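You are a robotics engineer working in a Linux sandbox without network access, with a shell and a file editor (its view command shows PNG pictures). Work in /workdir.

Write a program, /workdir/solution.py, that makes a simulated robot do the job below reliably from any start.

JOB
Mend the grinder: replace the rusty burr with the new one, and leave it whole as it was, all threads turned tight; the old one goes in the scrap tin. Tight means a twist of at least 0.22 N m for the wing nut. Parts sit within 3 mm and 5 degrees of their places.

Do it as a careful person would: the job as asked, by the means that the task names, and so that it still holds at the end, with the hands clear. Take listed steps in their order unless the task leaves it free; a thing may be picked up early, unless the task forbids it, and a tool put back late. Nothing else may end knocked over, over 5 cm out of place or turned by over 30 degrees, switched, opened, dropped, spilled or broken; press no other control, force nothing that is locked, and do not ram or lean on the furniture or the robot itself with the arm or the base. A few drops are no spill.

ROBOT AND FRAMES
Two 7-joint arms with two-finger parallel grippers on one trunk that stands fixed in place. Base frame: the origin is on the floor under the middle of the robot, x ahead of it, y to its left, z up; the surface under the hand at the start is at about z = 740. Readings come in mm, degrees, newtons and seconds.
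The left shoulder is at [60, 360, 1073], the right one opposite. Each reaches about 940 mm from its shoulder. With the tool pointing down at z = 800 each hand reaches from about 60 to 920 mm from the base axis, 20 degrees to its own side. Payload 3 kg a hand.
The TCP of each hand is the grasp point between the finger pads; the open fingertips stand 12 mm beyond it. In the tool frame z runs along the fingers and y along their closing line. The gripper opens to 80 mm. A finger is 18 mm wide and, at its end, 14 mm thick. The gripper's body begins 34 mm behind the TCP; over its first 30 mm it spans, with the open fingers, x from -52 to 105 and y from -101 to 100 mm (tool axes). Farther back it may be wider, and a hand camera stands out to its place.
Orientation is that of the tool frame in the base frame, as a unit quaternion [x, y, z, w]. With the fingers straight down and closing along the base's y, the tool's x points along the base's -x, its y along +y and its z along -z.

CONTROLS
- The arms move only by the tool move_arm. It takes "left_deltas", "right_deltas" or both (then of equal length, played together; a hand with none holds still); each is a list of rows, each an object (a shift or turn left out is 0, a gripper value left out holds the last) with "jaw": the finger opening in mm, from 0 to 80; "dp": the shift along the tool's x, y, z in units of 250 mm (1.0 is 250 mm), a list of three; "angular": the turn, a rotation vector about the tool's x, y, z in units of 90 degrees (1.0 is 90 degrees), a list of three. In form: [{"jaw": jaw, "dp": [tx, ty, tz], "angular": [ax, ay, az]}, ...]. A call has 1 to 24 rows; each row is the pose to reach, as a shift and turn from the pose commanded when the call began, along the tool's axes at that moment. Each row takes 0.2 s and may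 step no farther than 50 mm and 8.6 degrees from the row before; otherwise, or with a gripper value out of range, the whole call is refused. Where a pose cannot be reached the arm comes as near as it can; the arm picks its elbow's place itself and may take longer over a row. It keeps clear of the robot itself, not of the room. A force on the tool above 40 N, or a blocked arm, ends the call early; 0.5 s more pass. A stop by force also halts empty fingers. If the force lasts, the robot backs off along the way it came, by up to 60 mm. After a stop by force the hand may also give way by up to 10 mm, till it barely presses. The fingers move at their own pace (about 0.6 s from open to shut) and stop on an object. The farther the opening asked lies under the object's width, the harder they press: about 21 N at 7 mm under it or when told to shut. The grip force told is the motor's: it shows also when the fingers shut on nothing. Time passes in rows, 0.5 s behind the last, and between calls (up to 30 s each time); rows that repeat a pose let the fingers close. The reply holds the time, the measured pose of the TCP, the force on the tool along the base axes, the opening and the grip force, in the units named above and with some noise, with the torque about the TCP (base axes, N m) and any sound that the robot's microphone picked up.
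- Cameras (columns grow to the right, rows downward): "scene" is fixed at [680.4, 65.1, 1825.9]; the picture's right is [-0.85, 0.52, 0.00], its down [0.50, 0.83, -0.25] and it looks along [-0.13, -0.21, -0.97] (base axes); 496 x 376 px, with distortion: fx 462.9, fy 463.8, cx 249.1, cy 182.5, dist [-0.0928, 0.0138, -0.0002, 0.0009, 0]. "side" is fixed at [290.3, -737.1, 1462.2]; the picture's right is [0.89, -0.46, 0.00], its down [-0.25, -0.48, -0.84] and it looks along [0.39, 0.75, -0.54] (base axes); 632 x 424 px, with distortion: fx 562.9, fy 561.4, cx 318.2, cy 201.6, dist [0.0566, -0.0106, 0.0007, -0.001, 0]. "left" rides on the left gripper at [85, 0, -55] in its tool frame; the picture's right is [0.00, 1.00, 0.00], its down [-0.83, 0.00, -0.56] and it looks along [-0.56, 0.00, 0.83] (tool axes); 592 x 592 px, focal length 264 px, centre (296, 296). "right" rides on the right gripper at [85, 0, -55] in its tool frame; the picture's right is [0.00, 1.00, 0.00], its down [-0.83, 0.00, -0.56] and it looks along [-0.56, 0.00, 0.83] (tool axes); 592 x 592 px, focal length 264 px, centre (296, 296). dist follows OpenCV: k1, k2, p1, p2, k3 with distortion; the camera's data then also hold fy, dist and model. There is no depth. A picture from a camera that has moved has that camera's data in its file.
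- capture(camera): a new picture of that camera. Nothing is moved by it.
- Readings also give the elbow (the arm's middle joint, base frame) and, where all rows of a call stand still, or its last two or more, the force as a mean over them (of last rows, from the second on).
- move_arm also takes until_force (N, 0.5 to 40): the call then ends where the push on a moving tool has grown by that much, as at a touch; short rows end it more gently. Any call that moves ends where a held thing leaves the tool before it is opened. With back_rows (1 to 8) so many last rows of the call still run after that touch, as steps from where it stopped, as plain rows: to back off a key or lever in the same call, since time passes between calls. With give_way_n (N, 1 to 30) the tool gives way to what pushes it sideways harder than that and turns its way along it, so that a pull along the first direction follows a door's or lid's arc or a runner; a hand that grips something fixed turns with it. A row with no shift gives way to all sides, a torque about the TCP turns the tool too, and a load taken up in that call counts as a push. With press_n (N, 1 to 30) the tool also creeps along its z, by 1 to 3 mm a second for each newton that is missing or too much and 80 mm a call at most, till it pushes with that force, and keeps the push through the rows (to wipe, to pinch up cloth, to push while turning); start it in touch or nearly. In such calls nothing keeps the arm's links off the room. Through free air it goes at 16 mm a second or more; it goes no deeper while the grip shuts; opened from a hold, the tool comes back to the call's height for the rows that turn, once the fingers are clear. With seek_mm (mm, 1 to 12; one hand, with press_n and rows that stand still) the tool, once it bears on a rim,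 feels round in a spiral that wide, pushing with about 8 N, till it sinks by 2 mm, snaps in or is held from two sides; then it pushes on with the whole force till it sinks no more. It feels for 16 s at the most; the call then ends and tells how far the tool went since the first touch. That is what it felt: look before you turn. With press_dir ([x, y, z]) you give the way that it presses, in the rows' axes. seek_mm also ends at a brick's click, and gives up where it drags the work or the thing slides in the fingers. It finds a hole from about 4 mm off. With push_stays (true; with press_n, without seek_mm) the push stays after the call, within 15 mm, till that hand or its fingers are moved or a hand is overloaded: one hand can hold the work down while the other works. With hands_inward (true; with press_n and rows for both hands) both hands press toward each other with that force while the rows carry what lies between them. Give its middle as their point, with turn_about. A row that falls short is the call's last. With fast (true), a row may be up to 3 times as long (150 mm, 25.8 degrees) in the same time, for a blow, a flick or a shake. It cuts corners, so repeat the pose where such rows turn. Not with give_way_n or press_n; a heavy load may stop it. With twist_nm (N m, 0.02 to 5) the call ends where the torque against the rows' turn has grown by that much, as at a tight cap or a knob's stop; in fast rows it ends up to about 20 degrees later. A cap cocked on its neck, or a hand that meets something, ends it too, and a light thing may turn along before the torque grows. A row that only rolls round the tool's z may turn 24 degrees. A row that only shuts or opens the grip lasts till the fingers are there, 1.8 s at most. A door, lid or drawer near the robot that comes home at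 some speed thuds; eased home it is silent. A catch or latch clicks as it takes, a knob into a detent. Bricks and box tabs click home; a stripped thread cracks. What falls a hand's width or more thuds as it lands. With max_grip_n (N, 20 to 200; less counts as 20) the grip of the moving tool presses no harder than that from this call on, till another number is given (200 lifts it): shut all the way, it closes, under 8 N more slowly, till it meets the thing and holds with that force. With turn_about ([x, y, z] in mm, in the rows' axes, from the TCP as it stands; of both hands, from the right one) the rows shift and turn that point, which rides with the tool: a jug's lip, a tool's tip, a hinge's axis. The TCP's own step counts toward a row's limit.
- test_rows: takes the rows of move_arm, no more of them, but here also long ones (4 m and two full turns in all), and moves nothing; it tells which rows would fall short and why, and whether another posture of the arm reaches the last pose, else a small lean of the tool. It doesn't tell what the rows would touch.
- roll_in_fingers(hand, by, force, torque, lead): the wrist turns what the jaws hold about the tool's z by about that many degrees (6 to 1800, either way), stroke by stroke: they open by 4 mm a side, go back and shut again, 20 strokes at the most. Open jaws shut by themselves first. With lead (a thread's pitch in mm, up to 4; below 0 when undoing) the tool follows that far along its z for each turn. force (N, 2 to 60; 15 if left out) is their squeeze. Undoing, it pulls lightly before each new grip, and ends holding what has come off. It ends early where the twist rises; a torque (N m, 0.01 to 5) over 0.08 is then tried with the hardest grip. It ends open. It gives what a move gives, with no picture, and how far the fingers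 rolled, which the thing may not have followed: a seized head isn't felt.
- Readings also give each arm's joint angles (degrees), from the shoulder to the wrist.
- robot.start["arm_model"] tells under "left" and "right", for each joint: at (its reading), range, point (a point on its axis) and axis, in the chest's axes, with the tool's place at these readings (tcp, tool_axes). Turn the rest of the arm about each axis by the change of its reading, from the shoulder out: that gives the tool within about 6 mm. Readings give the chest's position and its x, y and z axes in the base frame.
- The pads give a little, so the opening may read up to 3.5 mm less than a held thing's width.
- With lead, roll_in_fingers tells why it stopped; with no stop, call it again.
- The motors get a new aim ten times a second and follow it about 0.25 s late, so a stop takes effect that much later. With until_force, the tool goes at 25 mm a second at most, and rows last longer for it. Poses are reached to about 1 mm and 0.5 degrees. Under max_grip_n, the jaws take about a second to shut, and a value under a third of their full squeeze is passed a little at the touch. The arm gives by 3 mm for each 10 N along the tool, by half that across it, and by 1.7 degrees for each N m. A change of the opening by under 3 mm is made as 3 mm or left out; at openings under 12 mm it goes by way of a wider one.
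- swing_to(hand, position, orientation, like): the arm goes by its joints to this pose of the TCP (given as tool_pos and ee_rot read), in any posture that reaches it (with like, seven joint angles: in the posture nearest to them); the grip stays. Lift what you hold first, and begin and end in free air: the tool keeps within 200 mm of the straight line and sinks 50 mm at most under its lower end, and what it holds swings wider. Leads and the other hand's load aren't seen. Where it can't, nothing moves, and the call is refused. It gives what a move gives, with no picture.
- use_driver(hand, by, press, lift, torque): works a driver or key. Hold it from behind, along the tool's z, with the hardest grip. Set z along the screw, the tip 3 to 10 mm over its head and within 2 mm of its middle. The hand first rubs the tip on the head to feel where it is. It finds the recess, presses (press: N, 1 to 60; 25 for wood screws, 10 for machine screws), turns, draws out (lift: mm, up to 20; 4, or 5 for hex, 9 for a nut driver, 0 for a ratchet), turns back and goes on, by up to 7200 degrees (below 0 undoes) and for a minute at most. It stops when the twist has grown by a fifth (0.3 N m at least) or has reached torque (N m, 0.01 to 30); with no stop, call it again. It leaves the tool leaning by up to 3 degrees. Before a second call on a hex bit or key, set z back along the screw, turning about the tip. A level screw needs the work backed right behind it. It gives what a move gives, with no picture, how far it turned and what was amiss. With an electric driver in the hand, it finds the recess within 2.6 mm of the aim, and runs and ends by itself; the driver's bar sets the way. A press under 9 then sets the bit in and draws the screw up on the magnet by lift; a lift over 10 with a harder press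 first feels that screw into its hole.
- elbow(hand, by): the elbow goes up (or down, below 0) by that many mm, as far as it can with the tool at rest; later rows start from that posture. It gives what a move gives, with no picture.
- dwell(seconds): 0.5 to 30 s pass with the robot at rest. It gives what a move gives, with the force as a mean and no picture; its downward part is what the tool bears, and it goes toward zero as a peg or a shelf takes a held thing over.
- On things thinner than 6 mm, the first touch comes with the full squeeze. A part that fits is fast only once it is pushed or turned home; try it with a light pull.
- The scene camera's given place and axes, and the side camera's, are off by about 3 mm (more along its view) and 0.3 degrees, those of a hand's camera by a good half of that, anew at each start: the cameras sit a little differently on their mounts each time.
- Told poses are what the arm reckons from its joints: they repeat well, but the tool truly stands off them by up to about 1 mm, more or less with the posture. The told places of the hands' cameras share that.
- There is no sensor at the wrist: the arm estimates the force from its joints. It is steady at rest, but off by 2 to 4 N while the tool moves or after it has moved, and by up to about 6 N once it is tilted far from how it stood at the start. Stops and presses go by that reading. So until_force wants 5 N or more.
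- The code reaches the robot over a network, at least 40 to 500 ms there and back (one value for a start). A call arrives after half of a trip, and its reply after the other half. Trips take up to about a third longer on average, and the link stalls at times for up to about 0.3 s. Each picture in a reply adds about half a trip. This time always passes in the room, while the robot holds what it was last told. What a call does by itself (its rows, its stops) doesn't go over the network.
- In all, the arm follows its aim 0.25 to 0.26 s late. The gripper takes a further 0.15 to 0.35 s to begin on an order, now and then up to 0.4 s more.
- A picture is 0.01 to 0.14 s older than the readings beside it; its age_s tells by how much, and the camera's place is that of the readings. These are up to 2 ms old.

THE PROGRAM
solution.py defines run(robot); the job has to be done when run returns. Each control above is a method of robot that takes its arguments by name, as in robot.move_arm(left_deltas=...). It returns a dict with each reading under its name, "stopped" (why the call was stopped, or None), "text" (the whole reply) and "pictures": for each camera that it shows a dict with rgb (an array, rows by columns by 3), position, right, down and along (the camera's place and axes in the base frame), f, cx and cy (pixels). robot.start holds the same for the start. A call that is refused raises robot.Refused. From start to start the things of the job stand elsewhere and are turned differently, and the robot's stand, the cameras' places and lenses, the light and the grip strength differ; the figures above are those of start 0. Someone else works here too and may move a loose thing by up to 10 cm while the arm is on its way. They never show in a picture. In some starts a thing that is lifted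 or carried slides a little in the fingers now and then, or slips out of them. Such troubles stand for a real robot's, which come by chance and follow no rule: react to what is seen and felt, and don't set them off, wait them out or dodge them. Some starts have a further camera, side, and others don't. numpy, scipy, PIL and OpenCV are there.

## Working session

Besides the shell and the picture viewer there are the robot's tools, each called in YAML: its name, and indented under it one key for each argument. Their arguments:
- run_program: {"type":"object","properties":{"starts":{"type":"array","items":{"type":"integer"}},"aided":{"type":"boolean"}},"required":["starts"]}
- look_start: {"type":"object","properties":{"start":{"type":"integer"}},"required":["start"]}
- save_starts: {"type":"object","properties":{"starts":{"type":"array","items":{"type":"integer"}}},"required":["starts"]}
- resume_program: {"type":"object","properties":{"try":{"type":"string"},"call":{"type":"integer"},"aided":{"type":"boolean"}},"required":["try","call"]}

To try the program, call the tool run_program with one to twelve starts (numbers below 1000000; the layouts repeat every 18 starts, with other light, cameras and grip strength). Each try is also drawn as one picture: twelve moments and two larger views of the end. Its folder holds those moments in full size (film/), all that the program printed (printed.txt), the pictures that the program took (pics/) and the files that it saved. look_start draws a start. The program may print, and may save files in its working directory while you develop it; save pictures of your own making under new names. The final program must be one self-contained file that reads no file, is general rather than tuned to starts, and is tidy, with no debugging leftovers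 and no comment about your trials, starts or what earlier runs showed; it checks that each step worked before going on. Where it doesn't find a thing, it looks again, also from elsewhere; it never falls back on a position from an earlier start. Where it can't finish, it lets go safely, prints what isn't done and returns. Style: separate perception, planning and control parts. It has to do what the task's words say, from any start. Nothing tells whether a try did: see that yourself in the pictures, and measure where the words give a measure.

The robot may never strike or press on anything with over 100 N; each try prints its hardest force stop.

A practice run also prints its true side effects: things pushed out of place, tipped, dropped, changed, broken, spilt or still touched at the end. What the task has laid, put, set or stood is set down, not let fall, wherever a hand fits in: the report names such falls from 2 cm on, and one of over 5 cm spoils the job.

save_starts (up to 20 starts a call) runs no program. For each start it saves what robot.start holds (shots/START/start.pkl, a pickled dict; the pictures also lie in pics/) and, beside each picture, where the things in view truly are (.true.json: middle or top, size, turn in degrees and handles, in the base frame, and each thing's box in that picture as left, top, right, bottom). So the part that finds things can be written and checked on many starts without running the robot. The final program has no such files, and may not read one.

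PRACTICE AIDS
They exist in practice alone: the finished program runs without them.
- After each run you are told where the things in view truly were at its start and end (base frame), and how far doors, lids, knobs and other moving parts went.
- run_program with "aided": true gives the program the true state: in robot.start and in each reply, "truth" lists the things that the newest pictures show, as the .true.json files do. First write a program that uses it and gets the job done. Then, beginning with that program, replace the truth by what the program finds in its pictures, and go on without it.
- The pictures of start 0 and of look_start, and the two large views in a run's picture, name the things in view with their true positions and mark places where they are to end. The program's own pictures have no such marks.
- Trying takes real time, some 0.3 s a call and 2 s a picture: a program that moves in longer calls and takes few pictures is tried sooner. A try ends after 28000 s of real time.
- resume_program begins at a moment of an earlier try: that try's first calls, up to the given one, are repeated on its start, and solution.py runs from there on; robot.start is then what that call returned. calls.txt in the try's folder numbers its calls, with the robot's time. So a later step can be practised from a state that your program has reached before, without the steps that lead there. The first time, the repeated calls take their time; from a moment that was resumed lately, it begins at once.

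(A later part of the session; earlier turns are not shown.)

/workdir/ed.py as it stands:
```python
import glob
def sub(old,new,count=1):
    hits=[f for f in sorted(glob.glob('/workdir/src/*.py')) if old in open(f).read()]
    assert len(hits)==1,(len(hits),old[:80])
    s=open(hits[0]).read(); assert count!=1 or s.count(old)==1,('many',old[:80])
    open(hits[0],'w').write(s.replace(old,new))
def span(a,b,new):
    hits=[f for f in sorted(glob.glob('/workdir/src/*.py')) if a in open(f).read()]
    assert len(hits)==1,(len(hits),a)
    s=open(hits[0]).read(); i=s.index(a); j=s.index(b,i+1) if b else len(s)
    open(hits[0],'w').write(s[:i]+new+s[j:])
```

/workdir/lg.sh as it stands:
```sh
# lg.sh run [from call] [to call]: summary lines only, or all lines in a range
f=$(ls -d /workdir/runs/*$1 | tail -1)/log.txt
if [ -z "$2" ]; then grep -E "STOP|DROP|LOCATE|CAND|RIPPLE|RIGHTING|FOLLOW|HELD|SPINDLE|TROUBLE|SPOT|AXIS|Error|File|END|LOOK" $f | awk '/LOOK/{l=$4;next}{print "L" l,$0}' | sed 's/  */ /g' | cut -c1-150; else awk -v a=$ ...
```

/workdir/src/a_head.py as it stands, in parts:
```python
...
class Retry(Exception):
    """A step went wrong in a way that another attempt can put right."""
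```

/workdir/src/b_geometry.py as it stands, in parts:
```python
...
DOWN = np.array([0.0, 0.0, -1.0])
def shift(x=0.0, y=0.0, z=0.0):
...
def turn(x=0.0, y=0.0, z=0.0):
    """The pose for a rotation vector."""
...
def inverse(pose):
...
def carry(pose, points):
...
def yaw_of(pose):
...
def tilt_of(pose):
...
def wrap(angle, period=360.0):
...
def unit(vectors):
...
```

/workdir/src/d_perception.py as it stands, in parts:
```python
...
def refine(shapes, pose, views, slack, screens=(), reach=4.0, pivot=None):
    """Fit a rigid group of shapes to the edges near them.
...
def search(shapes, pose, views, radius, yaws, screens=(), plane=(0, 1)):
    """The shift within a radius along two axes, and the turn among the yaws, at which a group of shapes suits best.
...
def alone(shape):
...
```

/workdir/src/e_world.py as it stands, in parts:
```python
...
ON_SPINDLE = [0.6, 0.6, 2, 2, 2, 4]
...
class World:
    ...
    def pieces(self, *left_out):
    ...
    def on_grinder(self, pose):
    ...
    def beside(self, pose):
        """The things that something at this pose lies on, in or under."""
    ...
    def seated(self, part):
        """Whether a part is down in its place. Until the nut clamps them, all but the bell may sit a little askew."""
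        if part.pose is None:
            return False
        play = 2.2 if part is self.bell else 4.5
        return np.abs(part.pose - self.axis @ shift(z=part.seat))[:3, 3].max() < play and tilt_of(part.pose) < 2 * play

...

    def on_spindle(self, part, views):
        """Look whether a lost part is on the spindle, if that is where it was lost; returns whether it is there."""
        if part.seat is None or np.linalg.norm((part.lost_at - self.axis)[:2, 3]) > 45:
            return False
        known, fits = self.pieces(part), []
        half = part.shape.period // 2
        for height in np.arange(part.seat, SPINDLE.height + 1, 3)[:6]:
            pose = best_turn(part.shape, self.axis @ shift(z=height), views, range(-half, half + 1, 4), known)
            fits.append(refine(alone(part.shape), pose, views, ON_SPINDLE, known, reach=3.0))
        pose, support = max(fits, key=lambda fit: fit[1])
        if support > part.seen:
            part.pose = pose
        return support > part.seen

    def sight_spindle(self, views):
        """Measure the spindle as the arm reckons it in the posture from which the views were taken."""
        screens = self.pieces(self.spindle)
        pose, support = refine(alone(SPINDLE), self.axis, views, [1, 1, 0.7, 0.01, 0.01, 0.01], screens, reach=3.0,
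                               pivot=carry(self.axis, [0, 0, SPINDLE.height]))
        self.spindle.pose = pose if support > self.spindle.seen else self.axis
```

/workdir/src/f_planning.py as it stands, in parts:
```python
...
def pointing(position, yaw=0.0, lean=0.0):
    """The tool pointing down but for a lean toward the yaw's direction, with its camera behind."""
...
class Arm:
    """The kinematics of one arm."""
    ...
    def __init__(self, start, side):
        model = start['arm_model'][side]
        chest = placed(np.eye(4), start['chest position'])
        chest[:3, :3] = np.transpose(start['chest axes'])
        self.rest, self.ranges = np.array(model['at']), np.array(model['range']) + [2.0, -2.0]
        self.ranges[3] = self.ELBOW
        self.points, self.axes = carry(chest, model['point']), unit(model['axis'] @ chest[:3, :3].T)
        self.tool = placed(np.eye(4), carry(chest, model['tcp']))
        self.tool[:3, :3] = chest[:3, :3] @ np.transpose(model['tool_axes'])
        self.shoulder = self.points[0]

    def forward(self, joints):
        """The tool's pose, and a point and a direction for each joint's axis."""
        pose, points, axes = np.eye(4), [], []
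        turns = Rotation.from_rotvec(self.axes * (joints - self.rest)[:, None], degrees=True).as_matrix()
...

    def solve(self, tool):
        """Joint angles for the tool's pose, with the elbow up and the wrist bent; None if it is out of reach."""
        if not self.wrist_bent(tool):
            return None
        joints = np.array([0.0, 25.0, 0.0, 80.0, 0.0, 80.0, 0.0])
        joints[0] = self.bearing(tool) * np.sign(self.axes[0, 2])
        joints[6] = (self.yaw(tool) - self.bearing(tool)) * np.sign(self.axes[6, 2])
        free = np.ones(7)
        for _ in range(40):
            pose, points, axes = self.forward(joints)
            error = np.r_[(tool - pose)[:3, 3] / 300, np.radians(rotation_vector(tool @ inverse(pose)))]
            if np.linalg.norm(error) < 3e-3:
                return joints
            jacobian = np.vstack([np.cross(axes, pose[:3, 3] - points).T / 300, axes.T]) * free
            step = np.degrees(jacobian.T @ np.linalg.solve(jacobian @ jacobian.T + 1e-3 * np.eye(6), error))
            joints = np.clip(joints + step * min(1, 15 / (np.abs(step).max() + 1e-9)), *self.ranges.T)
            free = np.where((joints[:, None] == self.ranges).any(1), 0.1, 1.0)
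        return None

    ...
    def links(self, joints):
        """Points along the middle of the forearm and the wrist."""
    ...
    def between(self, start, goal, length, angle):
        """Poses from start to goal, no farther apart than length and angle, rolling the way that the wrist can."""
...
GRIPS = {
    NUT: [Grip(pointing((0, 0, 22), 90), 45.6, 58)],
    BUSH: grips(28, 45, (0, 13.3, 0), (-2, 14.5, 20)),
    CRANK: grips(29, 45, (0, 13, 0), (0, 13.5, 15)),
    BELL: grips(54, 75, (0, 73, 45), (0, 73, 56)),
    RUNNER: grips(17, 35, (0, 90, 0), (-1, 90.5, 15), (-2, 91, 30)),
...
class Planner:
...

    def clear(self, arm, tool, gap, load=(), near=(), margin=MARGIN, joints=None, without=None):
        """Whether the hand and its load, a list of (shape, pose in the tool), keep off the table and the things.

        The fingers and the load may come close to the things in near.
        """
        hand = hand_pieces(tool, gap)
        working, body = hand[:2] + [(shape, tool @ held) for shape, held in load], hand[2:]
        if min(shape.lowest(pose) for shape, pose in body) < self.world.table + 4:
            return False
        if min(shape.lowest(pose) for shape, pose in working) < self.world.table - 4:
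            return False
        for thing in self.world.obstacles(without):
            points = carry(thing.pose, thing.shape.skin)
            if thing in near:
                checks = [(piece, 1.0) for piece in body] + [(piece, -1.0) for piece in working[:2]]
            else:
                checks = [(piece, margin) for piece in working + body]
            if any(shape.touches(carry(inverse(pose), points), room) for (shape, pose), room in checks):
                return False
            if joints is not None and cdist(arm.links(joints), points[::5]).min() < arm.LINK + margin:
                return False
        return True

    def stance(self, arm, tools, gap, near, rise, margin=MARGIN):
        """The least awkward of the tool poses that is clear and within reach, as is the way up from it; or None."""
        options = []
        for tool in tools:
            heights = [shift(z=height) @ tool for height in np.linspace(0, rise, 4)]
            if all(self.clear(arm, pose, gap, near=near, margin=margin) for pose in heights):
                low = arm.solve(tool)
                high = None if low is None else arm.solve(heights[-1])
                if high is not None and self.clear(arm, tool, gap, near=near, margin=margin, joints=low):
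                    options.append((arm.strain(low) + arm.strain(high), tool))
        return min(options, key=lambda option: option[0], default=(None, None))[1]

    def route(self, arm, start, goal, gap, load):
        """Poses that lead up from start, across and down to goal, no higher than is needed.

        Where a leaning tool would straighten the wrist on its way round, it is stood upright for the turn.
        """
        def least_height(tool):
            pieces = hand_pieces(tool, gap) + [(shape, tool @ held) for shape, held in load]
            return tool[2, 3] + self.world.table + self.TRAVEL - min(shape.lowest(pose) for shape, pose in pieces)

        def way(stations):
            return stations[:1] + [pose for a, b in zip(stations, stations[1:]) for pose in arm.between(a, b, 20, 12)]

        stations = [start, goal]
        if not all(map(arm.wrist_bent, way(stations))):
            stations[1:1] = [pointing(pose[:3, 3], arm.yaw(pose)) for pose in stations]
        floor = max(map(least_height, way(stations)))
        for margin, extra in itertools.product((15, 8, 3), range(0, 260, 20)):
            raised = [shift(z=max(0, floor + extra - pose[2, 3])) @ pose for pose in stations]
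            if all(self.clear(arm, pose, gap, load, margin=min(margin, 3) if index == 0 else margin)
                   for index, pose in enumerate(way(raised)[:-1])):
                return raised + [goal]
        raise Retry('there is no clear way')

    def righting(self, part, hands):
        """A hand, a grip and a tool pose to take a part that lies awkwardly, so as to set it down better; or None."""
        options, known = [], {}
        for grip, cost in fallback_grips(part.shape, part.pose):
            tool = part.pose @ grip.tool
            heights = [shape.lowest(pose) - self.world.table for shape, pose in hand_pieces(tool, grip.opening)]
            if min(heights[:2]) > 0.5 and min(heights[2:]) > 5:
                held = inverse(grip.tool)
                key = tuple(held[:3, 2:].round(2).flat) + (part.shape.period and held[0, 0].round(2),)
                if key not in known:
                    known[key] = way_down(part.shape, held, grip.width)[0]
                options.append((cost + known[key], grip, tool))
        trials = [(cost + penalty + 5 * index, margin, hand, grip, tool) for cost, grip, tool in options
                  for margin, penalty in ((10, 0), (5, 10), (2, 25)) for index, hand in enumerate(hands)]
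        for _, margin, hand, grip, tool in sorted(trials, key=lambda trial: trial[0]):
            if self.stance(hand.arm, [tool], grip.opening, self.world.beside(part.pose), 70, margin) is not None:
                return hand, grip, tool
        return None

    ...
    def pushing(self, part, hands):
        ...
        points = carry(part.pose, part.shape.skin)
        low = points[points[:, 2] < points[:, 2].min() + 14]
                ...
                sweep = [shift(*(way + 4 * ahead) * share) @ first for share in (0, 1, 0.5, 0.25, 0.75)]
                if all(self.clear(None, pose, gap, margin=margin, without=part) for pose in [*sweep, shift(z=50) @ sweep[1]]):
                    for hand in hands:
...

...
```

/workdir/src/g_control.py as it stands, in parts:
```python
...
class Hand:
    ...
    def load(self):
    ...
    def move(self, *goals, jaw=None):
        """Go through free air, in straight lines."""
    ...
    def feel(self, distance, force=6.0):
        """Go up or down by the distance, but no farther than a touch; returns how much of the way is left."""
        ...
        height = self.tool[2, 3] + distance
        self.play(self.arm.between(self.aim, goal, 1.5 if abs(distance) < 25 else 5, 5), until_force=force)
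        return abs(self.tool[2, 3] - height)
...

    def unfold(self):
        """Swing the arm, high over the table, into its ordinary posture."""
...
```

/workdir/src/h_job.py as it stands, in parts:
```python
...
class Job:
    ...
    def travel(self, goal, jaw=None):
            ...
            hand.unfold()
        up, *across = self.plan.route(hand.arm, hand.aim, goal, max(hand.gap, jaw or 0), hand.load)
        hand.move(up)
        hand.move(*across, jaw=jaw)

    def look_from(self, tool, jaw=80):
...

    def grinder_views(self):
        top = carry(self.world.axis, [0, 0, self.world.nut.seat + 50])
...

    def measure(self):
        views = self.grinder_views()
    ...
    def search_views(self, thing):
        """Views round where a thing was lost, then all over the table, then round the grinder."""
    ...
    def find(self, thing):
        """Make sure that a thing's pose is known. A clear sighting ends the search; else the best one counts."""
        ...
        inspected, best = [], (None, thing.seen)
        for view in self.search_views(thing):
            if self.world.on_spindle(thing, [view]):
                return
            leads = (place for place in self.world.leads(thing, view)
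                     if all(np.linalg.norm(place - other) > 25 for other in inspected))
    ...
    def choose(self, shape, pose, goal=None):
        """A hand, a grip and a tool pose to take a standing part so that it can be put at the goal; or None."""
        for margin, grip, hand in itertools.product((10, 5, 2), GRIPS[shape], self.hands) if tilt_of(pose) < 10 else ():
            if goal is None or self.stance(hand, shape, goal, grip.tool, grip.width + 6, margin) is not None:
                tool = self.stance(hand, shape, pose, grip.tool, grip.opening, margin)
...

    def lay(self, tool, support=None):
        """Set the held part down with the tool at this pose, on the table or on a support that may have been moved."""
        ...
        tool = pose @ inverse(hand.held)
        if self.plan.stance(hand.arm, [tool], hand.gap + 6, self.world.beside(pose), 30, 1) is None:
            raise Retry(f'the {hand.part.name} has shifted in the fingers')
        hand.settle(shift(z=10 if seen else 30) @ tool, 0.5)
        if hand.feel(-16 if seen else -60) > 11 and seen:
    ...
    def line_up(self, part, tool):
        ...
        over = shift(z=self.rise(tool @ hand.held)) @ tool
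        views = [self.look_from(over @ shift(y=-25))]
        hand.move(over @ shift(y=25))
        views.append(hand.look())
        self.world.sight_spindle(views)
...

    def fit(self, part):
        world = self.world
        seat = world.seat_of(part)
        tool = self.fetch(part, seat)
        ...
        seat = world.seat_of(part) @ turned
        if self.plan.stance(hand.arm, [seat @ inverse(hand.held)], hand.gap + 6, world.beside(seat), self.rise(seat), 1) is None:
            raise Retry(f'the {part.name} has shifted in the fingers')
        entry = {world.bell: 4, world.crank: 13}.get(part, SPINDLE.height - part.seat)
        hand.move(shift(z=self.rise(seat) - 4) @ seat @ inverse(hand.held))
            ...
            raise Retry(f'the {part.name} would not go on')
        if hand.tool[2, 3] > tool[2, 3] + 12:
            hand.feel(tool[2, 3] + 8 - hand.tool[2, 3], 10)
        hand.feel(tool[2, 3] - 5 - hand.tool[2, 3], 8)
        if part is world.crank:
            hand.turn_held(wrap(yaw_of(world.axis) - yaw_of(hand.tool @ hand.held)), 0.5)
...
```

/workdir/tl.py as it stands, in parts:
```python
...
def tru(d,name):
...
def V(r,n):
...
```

```bash
cd /workdir && for s in 10 11 13; do echo == $s; grep -B4 -A3 -m1 "TROUBLE the hand was held" runs/021_start$s/log.txt | sed 's/  */ /g' | cut -c1-260; done; grep -E "STOP" runs/021_start10/log.txt | grep -v tighten | cut -c1-200 | head -5
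```

```text
== 10
c425 1225s LOOK 88
c425 1225s FOLLOW crank True 0.66 [ 780.4 -411.7 739.9] y159.3 t0.0 err [-0.2 -0.1 0.4] tyaw 159 ttilt 0
c426 1228s approach.look_from.travel r [ 716.2 -391. 868.5] y-105 l59 e [ 0.2 0.3 -0.4] gap 42.3 F [ 1.8 -2.5 2.1] Tz 0.14 J-31,41,18,100,59,60,48 
c428 1232s approach.look_from.travel r [ 730. -396.2 868.7] y-43 l46 e [-50.4 15.5 45.8] gap 45.4 F [-1.9 -3.4 1. ] Tz -0.42 J-15,76,13,27,14,115,38 
c428 1232s TROUBLE the hand was held up on its way
c428 1232s STEP fit the crank
c430 1235s approach.look_from.travel r [ 728.8 -396.1 869. ] y-42 l45 e [-51.6 15.6 46.1] gap 45.4 F [ 0.9 -3. 2.9] Tz -0.32 J-15,76,13,27,13,115,37 
c430 1235s TROUBLE the hand was held up on its way
== 11
c343 755s line_up.look_from.travel r [538.7 -11.5 959.3] y105 l0 e [-0.3 -0.1 0.3] gap 28.5 F [-1.6 0.9 -2.2] Tz -0.18 J-1,19,39,116,-15,50,-59 
c345 765s line_up.look_from.travel r [ 795.7 -140.3 947.4] y-91 l0 e [ 0.2 -0.2 -0.4] gap 28.5 F [-2.4 -0.2 -1.1] Tz -0.12 J17,49,-0,63,0,68,107 
c346 765s LOOK 58
c348 768s fit.line_up r [ 832.1 -141. 947.2] y-91 l0 e [-13.4 0.1 -0.6] gap 28.5 F [-0.5 1.3 -1.4] Tz -0.14 J16,68,-0,28,0,84,107 
c348 768s TROUBLE the hand was held up on its way
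c348 768s STEP fit the crank
c349 770s line_up.look_from.travel r [ 830.3 -141.1 959.3] y-91 l0 e [-1.8 -0.1 0.2] gap 28.5 F [-2.2 1.8 -0.5] Tz -0.17 J16,66,-1,31,1,84,106 
c350 771s line_up.look_from.travel r [ 795.3 -139.9 947.8] y-91 l0 e [-0.2 0.2 -0. ] gap 28.5 F [-1.4 0.5 -1.7] Tz -0.14 J17,49,-1,63,0,69,108 
== 13
c271 679s fetch.take.shut r [ 750.4 -480.4 829.2] y30 l0 e [-0.9 0.1 -0.5] gap 16.7 F [ 0.6 0.8 -0.8] Tz 0.05 J-16,44,7,90,-6,46,-36 
c272 683s fit.fetch.take r [ 750.4 -480.4 898.8] y30 l0 e [-0.9 0.1 -0.9] gap 16.7 F [-0.1 2.1 -5.3] Tz -0.06 J-16,38,7,90,-5,52,-36 {'until_force': 14} 
c273 686s line_up.look_from.travel r [ 750. -480.6 1035.8] y30 l0 e [-1.3 -0.1 -0.6] gap 16.7 F [-0.7 1.4 -2.7] Tz 0.0 J-16,29,8,83,-4,68,-37 
c275 693s line_up.look_from.travel r [ 791.6 -68.4 1035.7] y86 l0 e [ -3.6 -29. 10.6] gap 16.7 F [-0.6 0.2 -2.1] Tz 0.17 J17,63,18,26,-16,92,-62 
c275 693s TROUBLE the hand was held up on its way
c275 693s STEP fit the runner
c277 696s line_up.look_from.travel r [ 791.2 -66.5 1034.5] y87 l0 e [ -4. -27.1 9.4] gap 16.7 F [-0.1 -0.8 -1.6] Tz 0.03 J17,64,18,25,-16,93,-62 
c277 696s TROUBLE the hand was held up on its way
c72 192s   STOP park.empty_hand.lay [568.8, -361.6, 762.5] stopped in row 10 (right hand): the force on the tool passed its limit at 40 N (the readings are from after the stop); the commanded pose is 
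c338 786s   STOP line_up.look_from.travel [720.9, -416.7, 928.1] stopped in row 5 (right hand): the held thing left the tool; the commanded pose is now the measured one ['heard: thud']
```

```bash
cd /workdir && for s in 14 15 16; do echo == $s; grep -B3 -A9 -m1 "TROUBLE the crank is not" runs/021_start$s/log.txt | grep -E "FOLLOW|ONSP|LOOK|LOCATE|HELD" | sed 's/  */ /g' | cut -c1-130; done; sh lg.sh 021_start14 | grep -E "crank|runner" | sed -n '6,18p' | cut -c1-125
```

```text
== 14
c357 762s LOOK 61
c357 762s FOLLOW crank False 0.29 [ 669.5 -139.9 902.3] y-89.9 t0.0 err [ 0.6 4.3 11.8] tyaw -90 ttilt 16
c359 768s LOOK 62
c359 768s ONSPINDLE crank True [ 671. -140. 898.5] y-100.5 t2.6 err [-4.4 3.8 6.5] tyaw -90 ttilt 16
c361 777s LOOK 63
c361 777s FOLLOW crank False 0.34 [ 671. -140. 898.5] y-100.5 t2.6 err [-4.4 3.8 6.5] tyaw -90 ttilt 16
== 15
c365 874s LOOK 57
c365 874s FOLLOW crank False 0.22 [720.1 10.6 902.3] y-89.7 t0.0 err [ 0.2 0.8 11.8] tyaw -90 ttilt 5
c367 881s LOOK 58
c367 881s ONSPINDLE crank True [719.6 11.2 893.7] y-90.0 t3.6 err [-0.2 -0. 1.1] tyaw -90 ttilt 5
c369 890s LOOK 59
c369 890s FOLLOW crank True 0.74 [719.5 10.8 892.8] y-89.7 t3.2 err [-0.3 -0.3 0.4] tyaw -90 ttilt 5
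== 16
c348 776s LOOK 57
c348 776s FOLLOW crank False 0.33 [ 670. -239.2 902. ] y-89.8 t0.2 err [-0.9 2.1 10.5] tyaw -90 ttilt 7
c350 782s LOOK 58
c350 782s ONSPINDLE crank True [ 670. -238.3 895.2] y-90.2 t5.5 err [-0.2 0.9 0.7] tyaw -90 ttilt 7
c352 790s LOOK 59
c352 790s FOLLOW crank True 0.69 [ 669.2 -239. 895. ] y-89.8 t5.6 err [-0.4 0.3 0.7] tyaw -90 ttilt 7
L19 c147 336s FOLLOW runner True 0.72 [ 669.9 -139.9 817.2] y-90.6 t0.0 err [-0.1 0.1 0.2] tyaw -90 ttilt 0
L20 c161 364s HELD runner [0.66, 0.65] [-0.7 -0.1 0. ] [-0.1 0. 0.1] err [-0.1 0.9 0.1] tyaw -90 ttilt 0
L21 c169 377s FOLLOW runner True 0.69 [491.1 179.8 740.1] y90.2 t0.0 err [0.1 0.8 0.1] tyaw -90 ttilt 0
L44 c269 596s FOLLOW runner True 0.73 [491.3 179.7 739.4] y90.7 t0.0 err [ 0.3 0.7 -0.6] tyaw -90 ttilt 0
L45 c271 598s FOLLOW runner True 0.7 [491.2 179.9 739.3] y90.7 t0.0 err [ 0.2 0.9 -0.7] tyaw -90 ttilt 0
L47 c282 622s HELD runner [0.61, 0.62] [-0.2 -0. 1.4] [ 0.2 0.5 -0. ] err [0.5 0.7 0.1] tyaw -90 ttilt 0
L48 c284 625s HELD runner [0.61, 0.62] [ 0. -0.1 1.4] [ 0.2 0.4 -0.1] err [-0.1 0.9 -0.2] tyaw -90 ttilt 1
L49 c294 645s FOLLOW runner True 0.65 [ 669.9 -139.6 817. ] y90.9 t0.0 err [0.9 0.4 0. ] tyaw -90 ttilt 0
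L56 c328 709s FOLLOW crank True 0.7 [ 612.3 -528.4 739.8] y60.1 t0.0 err [-0.4 0. 0.3] tyaw 60 ttilt 0
L57 c330 711s FOLLOW crank True 0.64 [ 612.4 -528.4 739.6] y60.1 t0.0 err [-0.2 0. 0.1] tyaw 60 ttilt 0
L59 c344 740s FOLLOW runner True 0.47 [ 669.6 -139.7 817.5] y89.5 t0.0 err [0.6 0.3 0.5] tyaw -90 ttilt 0
L59 c344 740s HELD crank [0.58, 0.6] [-1.7 -0.1 0.7] [-0.3 -0.2 -0.4] err [ 0.4 -0.9 -0.5] tyaw -89 ttilt 0
L60 c347 747s HELD crank [0.64, 0.63] [-1.6 -0.1 0.7] [-0.3 -0.3 -0.4] err [ 0.7 -1.1 -0.2] tyaw -91 ttilt 1
```

```bash
cd /workdir && sh lg.sh 021_start14 345 357 | sed 's/ J[-0-9,]*//' | cut -c1-150; sh lg.sh 021_start10 66 74 | sed 's/ J[-0-9,]*//' | cut -c1-150; python3 - <<'E'
from tl import *
S=pickle.load(open('shots/0/start.pkl','rb')); print(S['arm_model']['right']['range'])
E
```

```text
c345 743s fit r [ 669.7 -138.4 944.2] y-91 l0 e [ 0. -0.4 -0.6] gap 28.3 F [-0.3 -0.8 -1.4] Tz -0.04 
c346 747s fit r [ 669.9 -137.7 927.1] y-91 l0 e [ 0.2 0.3 -0.1] gap 28.3 F [-0.8 -1.3 1. ] Tz 0.09 {'until_force': 8} 
c347 747s LOOK 60
c347 747s HELD crank [0.64, 0.63] [-1.6 -0.1 0.7] [-0.3 -0.3 -0.4] err [ 0.7 -1.1 -0.2] tyaw -91 ttilt 1
c348 749s fit r [ 669.7 -137.4 921.9] y-91 l0 e [ 0. 0.6 -0.3] gap 28.3 F [-0.6 0.1 0. ] Tz 0.06 
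c349 750s fit r [ 669.8 -138.7 922.2] y-91 l0 e [ 0.2 -0. -0.2] gap 28.3 F [-1.4 0.4 -0.2] Tz 0.04 
c350 751s fit r [ 669.8 -138.7 922.1] y-91 l0 e [ 0.3 -0.7 -0.3] gap 28.3 F [-1.3 0.4 -0.3] Tz 0.02 
c351 753s fit r [ 670. -137.7 921.6] y-91 l0 e [ 0.7 -0.3 -0.9] gap 28.3 F [-2.4 -0.2 -0.7] Tz 0.0 
c352 755s fit r [ 670.2 -137.9 916.6] y-91 l1 e [ 0.9 -0.5 4.1] gap 28.3 F [-0.3 -1.9 0. ] Tz 0.06 {'until_force': 6.0} row 7 FORCE; the commanded pos
c353 756s fit r [ 670. -138.7 915.6] y-91 l0 e [-0.2 -0.8 14.4] gap 28.3 F [-2.5 -3. 0.5] Tz 0.03 {'until_force': 8} row 5 FORCE; the commanded pose n
c354 758s fit r [ 669.6 -138.3 916. ] y-90 l0 e [-0.4 0.4 -0.1] gap 28.3 F [ 0.9 -3.2 0.7] Tz -0.02 
c355 760s fit.release r [ 669.5 -137.1 915.9] y-90 l0 e [-0.5 1.6 -0.2] gap 45.2 F [ 0.6 -0.8 -1. ] Tz -0.01 
c356 762s fit.release r [ 669.5 -137.1 951.2] y-90 l0 e [-0.5 1.6 0.1] gap 45.2 F [-1.5 0. -0.9] Tz -0.15 {'until_force': 15} 
c357 762s LOOK 61
c357 762s FOLLOW crank False 0.29 [ 669.5 -139.9 902.3] y-89.9 t0.0 err [ 0.6 4.3 11.8] tyaw -90 ttilt 16
c357 762s TROUBLE the crank is not where it was
c357 762s STEP fit the crank
c66 175s park.take r [ 720.2 -189.3 956.6] y215 l0 e [0.1 0.2 1. ] gap 45.1 F [-0.7 -0.9 0.2] Tz -0.08 {'until_force': 14} 
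c67 177s lay.look_from.travel r [ 719.9 -189.4 987.5] y215 l0 e [-0.2 0.1 0.6] gap 45.1 F [-0.2 -1.2 0.6] Tz -0.12 
c69 188s lay.look_from.travel r [ 569.8 -360.5 791.9] y45 l0 e [-0.1 -0.4 0. ] gap 45.1 F [-2. -0.4 1.4] Tz -0.12 
c70 188s LOOK 8
c70 188s HELD wing nut [0.55, 0.62] [-1. 0.1 0.9] [ 0.7 -1. -0.6] err [ 1.6 0.3 -1.1] tyaw 138 ttilt 0
c71 190s park.empty_hand.lay r [ 569.2 -360.8 773.7] y45 l1 e [-0.2 -0.1 0.5] gap 45.1 F [-0.7 -1.1 1.1] Tz -0.16 
c72 192s STOP park.empty_hand.lay [568.8, -361.6, 762.5] stopped in row 10 (right hand): the force on the tool passed its limit at 40 N (the readings 
c72 192s park.empty_hand.lay r [ 568.8 -361.6 762.5] y45 l1 e [-0.6 -0.9 5.3] gap 45.1 F [ 0. -2. 1.2] Tz -0.15 {'until_force': 6.0} row 10 the force 
c73 194s empty_hand.lay.release r [ 568.7 -361.6 762.5] y45 l1 e [-0.1 0. 0. ] gap 58.2 F [ 0.1 -1.6 1. ] Tz -0.14 
c74 197s empty_hand.lay.release r [ 568.5 -361.5 797.5] y45 l1 e [-0.3 0.1 0. ] gap 58.2 F [-1.2 0.4 0. ] Tz -0.15 {'until_force': 15} 
[[-164.0, 164.0], [-99.0, 99.0], [-164.0, 164.0], [6.0, 174.0], [-164.0, 164.0], [-33.0, 179.0], [-209.0, 119.0]]
```

```bash
cd /workdir && for s in 020_start7 021_start15 020_start4; do sh lg.sh $s | grep -E "FOLLOW crank" | tail -3 | cut -c1-110; done; python3 - <<'E'
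from ed import *
sub('''        self.shoulder = self.points[0]
''','''        self.shoulder = self.points[0]
        tool, points, _ = self.forward(np.array([0, 0, 0, self.ELBOW[0] - 5, 0, 90, 0]))
        self.reach = np.linalg.norm(points[4] - self.shoulder)
        self.wrist = carry(inverse(tool), points[4])
''')
sub('''    def solve(self, tool):''','''    def within_reach(self, tool):
        """The tool's pose, drawn in toward the shoulder as far as is needed to keep the elbow bent."""
        for _ in range(4):
            x, y, z = carry(inverse(tool), self.shoulder)
            excess = np.hypot(np.hypot(x, y) - np.hypot(*self.wrist[:2]), z - self.wrist[2]) - self.reach
            tool = shift(*unit(self.shoulder[:2] - tool[:2, 3]) * max(0.0, excess)) @ tool
        return tool

    def solve(self, tool):''')
span('''        floor = max(map(least_height''','''    def righting''','''        floor = max(map(least_height, way(stations)))
        for margin, extra in itertools.product((15, 8, 3), range(0, 260, 20)):
            raised = [shift(z=max(0, floor + extra - pose[2, 3])) @ pose for pose in stations]
            across = [arm.within_reach(pose) for pose in way(raised)]
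            if all(self.clear(arm, pose, gap, load, margin=min(margin, 3) if index == 0 else margin)
                   for index, pose in enumerate(across[:-1])):
                up, down = ([arm.within_reach(pose) for pose in way(ends)] for ends in ([start, raised[0]], [raised[-1], goal]))
                return up[1:], across + down[:-1] + [goal]
        raise Retry('there is no clear way')

''')
sub('''        """Poses that lead up from start, across and down to goal, no higher than is needed.''','''        """Poses that lead up from start, and poses that lead across and down to goal, no higher than is needed.''')
sub('''            return stations[:1] + [pose for a, b in zip(stations, stations[1:]) for pose in arm.between(a, b, 20, 12)]''',
    '''            return stations[:1] + [pose for a, b in zip(stations, stations[1:]) for pose in arm.between(a, b, *pace)]''')
sub("def route(self, arm, start, goal, gap, load):","def route(self, arm, start, goal, gap, load, pace):")
sub('''        up, *across = self.plan.route(hand.arm, hand.aim, goal, max(hand.gap, jaw or 0), hand.load)
        hand.move(up)
''','''        up, across = self.plan.route(hand.arm, hand.aim, goal, max(hand.gap, jaw or 0), hand.load, (20, 4) if hand.part else (30, 6))
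        hand.move(*up)
''')
sub("1.5 if abs(distance) < 25 else 5","1 if abs(distance) < 17 else 1.5 if abs(distance) < 25 else 5")
sub('''        views = [self.look_from(over @ shift(y=-25))]
        hand.move(over @ shift(y=25))
''','''        sides = [over @ shift(y=side) for side in (-25, 25)]
        inward = shift(*sum((hand.arm.within_reach(side) - side)[:3, 3] for side in sides))
        views = [self.look_from(inward @ sides[0])]
        hand.move(inward @ sides[1])
''')
sub('''        if self.plan.stance(hand.arm, [tool], hand.gap + 6, self.world.beside(pose), 30, 1) is None:
            raise Retry(f'the {hand.part.name} has shifted in the fingers')
''','''        self.check_room(pose)
''')
sub('''        if self.plan.stance(hand.arm, [seat @ inverse(hand.held)], hand.gap + 6, world.beside(seat), self.rise(seat), 1) is None:
            raise Retry(f'the {part.name} has shifted in the fingers')
''','''        self.check_room(seat)
''')
sub('''    def lay(self, tool''','''    def check_room(self, pose):
        """Make sure that the hand can still bring the part to a pose, with the part as it now sits in the fingers."""
        hand = self.hand
        for height in (0, 15, 30):
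            if not self.plan.clear(shift(z=height) @ pose @ inverse(hand.held), hand.gap + 6, near=self.world.beside(pose), margin=0):
                raise Retry(f'the {hand.part.name} has shifted in the fingers')

    def lay(self, tool''')
sub("def clear(self, arm, tool, gap, load=(), near=(), margin=MARGIN, joints=None, without=None):","def clear(self, tool, gap, load=(), near=(), margin=MARGIN, links=None, without=None):")
sub("if joints is not None and cdist(arm.links(joints), points[::5]).min() < arm.LINK + margin:","if links is not None and cdist(links, points[::5]).min() < Arm.LINK + margin:")
sub("self.clear(arm, tool, gap, near=near, margin=margin, joints=low)","self.clear(tool, gap, near=near, margin=margin, links=arm.links(low))")
sub("self.clear(arm, pose,","self.clear(pose,",0)
sub("self.clear(None, pose,","self.clear(pose,")
sub('''        if hand.tool[2, 3] > tool[2, 3] + 12:
            hand.feel(tool[2, 3] + 8 - hand.tool[2, 3], 10)
        hand.feel(tool[2, 3] - 5 - hand.tool[2, 3], 8)
''','''        self.lower_to(tool[2, 3])
''')
sub('''    def fit(self, part):
        world = self.world
''','''    def lower_to(self, height):
        """Lower the tool until the part is on its seat, at about this height; where the part binds, rock it."""
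        hand = self.hand
        for force in (8, 14, 20):
            if hand.tool[2, 3] > height + 12:
                hand.feel(height + 8 - hand.tool[2, 3], force + 2)
            hand.feel(height - 5 - hand.tool[2, 3], force)
            if hand.tool[2, 3] < height + 3:
                break
            hand.rock(force)

    def fit(self, part):
        world = self.world
        if self.hand.part is not part:
            self.find(part)
            if world.seated(part):
                return
''')
sub('''    def unfold(self):''','''    def rock(self, force):
        """Press the held part down while turning it to and fro and stirring it a little."""
        foot = shift(*(self.aim @ self.held)[:3, 3])
        phases = np.linspace(0, 4 * np.pi, 17)[1:]
        poses = [foot @ shift(0.8 * np.sin(phase), 0.8 * np.sin(1.5 * phase)) @ turn(z=3 * np.sin(phase / 2)) @ inverse(foot) @ self.aim
                 for phase in phases]
        self.play(poses, press_n=force, press_dir=(DOWN @ self.aim[:3, :3]).tolist())
        self.aim = self.tool

    def unfold(self):''')
sub('''        play = 2.2 if part is self.bell else 4.5
''','''        if part is self.crank and abs(wrap(yaw_of(part.pose) - yaw_of(self.axis))) > 4.5:
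            return False
        play = 2.2 if part is self.bell else 4.5
''')
span("    def on_spindle(self","    def sight_spindle",'''    def on_spindle(self, part, views):
        """Look whether a lost part is on the spindle, where the crank may hang askew; returns whether it is there."""
        known, half = self.pieces(part), part.shape.period // 2
        starts = []
        for rise, droop in itertools.product(range(0, 16, 3), (0, 8, 16) if part is self.crank else (0,)):
            for yaw in range(-half, half + 1, 4):
                pose = self.axis @ shift(z=part.seat + rise) @ turn(z=yaw) @ turn(y=droop)
                starts.append(search(alone(part.shape), pose, views[:2], 0, [0], known))
        starts.sort(key=lambda start: -start[0])
        fits = [refine(alone(part.shape), pose, views, ON_SPINDLE, known, reach=3.0) for _, pose in starts[:5]]
        pose, support = max(fits, key=lambda fit: fit[1])
        if support > part.seen:
            part.pose = pose
        return support > part.seen

''')
sub('''        for view in self.search_views(thing):
            if self.world.on_spindle(thing, [view]):
                return
''','''        if thing.seat and np.linalg.norm((thing.lost_at - self.world.axis)[:2, 3]) < 45:
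            if self.world.on_spindle(thing, self.grinder_views(95)):
                return
        for view in self.search_views(thing):
''')
span("    def grinder_views(self","    def measure(self",'''    def grinder_views(self, height=50):
        """Views from three sides, with the tool at the height above the nut's seat."""
        top = carry(self.world.axis, [0, 0, self.world.nut.seat + height])
        return [self.look_from(self.hand.arm.within_reach(pointing(top, yaw))) for yaw in (-60, 30, 120)]

''')
sub('''        for margin, grip, hand in itertools.product((10, 5, 2), GRIPS[shape], self.hands) if tilt_of(pose) < 10 else ():
''','''        if tilt_of(pose) > (25 if self.world.on_grinder(pose) else 10):
            return None
        for margin, grip, hand in itertools.product((10, 5, 2), GRIPS[shape], self.hands):
''')
E
python3 - <<'E'
from tl import *
import time
S=pickle.load(open('/workdir/shots/0/start.pkl','rb')); a=Arm(S,'right'); print(a.reach,a.wrist)
for p in (pointing((845,-141,947),-91),pointing((795,-40,1025),86),pointing((780,-411,823),-43,46),pointing((700,-100,900))): print((a.within_reach(p)-p)[:3,3])
for r,n in (('021_start14',(61,62)),('021_start15',(57,58))):
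    vs=[V(r,k) for k in n]; w=vs[1].w; t=time.time(); print(w.on_spindle(w.crank,vs),w.crank.middle-tru(vs[1].d,'crank')['centre'],tilt_of(w.crank.pose),yaw_of(w.crank.pose),time.time()-t)
E
```

```text
L52 c319 684s FOLLOW crank True 0.7 [486.3 32. 739.5] y119.9 t0.0 err [-0. 0.4 -0. ] tyaw 120 ttilt 0
L56 c342 732s FOLLOW crank True 0.75 [ 720.7 -190. 893. ] y-90.6 t3.4 err [-0.2 -0. 0.6] tyaw -91 ttilt 5
L74 c484 1096s FOLLOW crank True 0.68 [ 720.9 -189.5 893. ] y-93.6 t0.0 err [-0.1 0.8 1.5] tyaw -94 ttilt 1
L59 c369 890s FOLLOW crank True 0.74 [719.5 10.8 892.8] y-89.7 t3.2 err [-0.3 -0.3 0.4] tyaw -90 ttilt 5
L63 c393 937s FOLLOW crank True 0.75 [719.3 10.2 893.2] y-89.8 t3.2 err [-0.1 -0.8 1. ] tyaw -90 ttilt 5
L81 c535 1347s FOLLOW crank True 0.67 [719.6 10.8 893. ] y-90.8 t0.0 err [0.1 0. 1.5] tyaw -91 ttilt 1
L67 c379 842s FOLLOW crank True 0.61 [ 553.5 -222.6 739.6] y134.8 t0.0 err [0.5 0.7 0.1] tyaw 135 ttilt 0
L72 c406 898s FOLLOW crank True 0.72 [720.8 -90.8 892.8] y-91.5 t3.0 err [-0. -0.8 0.5] tyaw -91 ttilt 5
L90 c554 1282s FOLLOW crank True 0.66 [720.9 -90. 893.1] y-91.7 t0.0 err [-0.1 0.3 1.6] tyaw -92 ttilt 1
718.8223976995741 [  88.05    0.07 -207.01]
[-12.1   -3.37   0.  ]
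[-11.41  -4.96   0.  ]
[0. 0. 0.]
[0. 0. 0.]
True [-0.63  0.07  1.22] 14.584778495114433 -89.80770102410271 24.023948907852173
True [-0.32 -0.04  1.03] 3.838938211432112 -89.59818061974505 24.797744512557983
```

```bash
cd /workdir && ls && wc -l src/*.py && cat mk.sh && cat rs.sh && cat lg.sh
```

```text
cal.py
data
dev
dm.py
dry.py
ed.py
fl.py
hp.py
kin.py
lg.sh
mc.py
mc2.py
mc3.py
mcf
mk.py
mk.sh
mont.py
mounts.pkl
o1.txt
o2.txt
pics
rs.sh
runs
sheet.py
shots
solution.py
src
start0
summ.py
sv.py
t.out
t.py
t2.py
t3.py
tl.py
v
vis.py
   24 src/a_head.py
  237 src/b_geometry.py
   41 src/c_shapes.py
  205 src/d_perception.py
  289 src/e_world.py
  339 src/f_planning.py
  141 src/g_control.py
  523 src/h_job.py
 1799 total
python3 /workdir/mk.py "$@"
# rs.sh RUN : compact trouble summary for all starts of a run
for d in /workdir/runs/$1_start*; do echo "== $(basename $d) $(grep -c . $d/log.txt) $(grep AXIS $d/log.txt | tail -1 | sed 's/.*AXIS//;s/ y.*//')"; sh /workdir/lg.sh $(basename $d) | grep -E "STOP|TROUBLE|LOCATE|ONSP|RIGHTING|RIPPLE|Error" | grep -v -E "tighten_nut|ONSPINDLE wing nut True.*91[234]\.|slipped out" | sed 's/stopped in row.*hand)//;s/the commanded.*//;s/^L[0-9]* //;s/the held thing left the tool/SLIP/;s/lay.look_from.travel/lay/' | cut -c1-${2:-105}; grep "tighten_nut r" $d/log.txt | tail -9 | head -7 | sed -E 's/.*\] y(-?[0-9]+) .*Tz (-?[0-9.]+) J.*/\1:\2/' | tr '\n' ' '; echo; done
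# lg.sh run [from call] [to call]: summary lines only, or all lines in a range
f=$(ls -d /workdir/runs/*$1 | tail -1)/log.txt
if [ -z "$2" ]; then grep -E "STOP|DROP|LOCATE|CAND|RIPPLE|RIGHTING|FOLLOW|HELD|SPINDLE|TROUBLE|SPOT|AXIS|Error|File|END|LOOK" $f | awk '/LOOK/{l=$4;next}{print "L" l,$0}' | sed 's/  */ /g' | cut -c1-150; else awk -v a=$2 -v b=$3 '{c=substr($1,2)+0} c>=a&&c<=b' $f | sed 's/  */ /g' | cut -c1-200; fi
```

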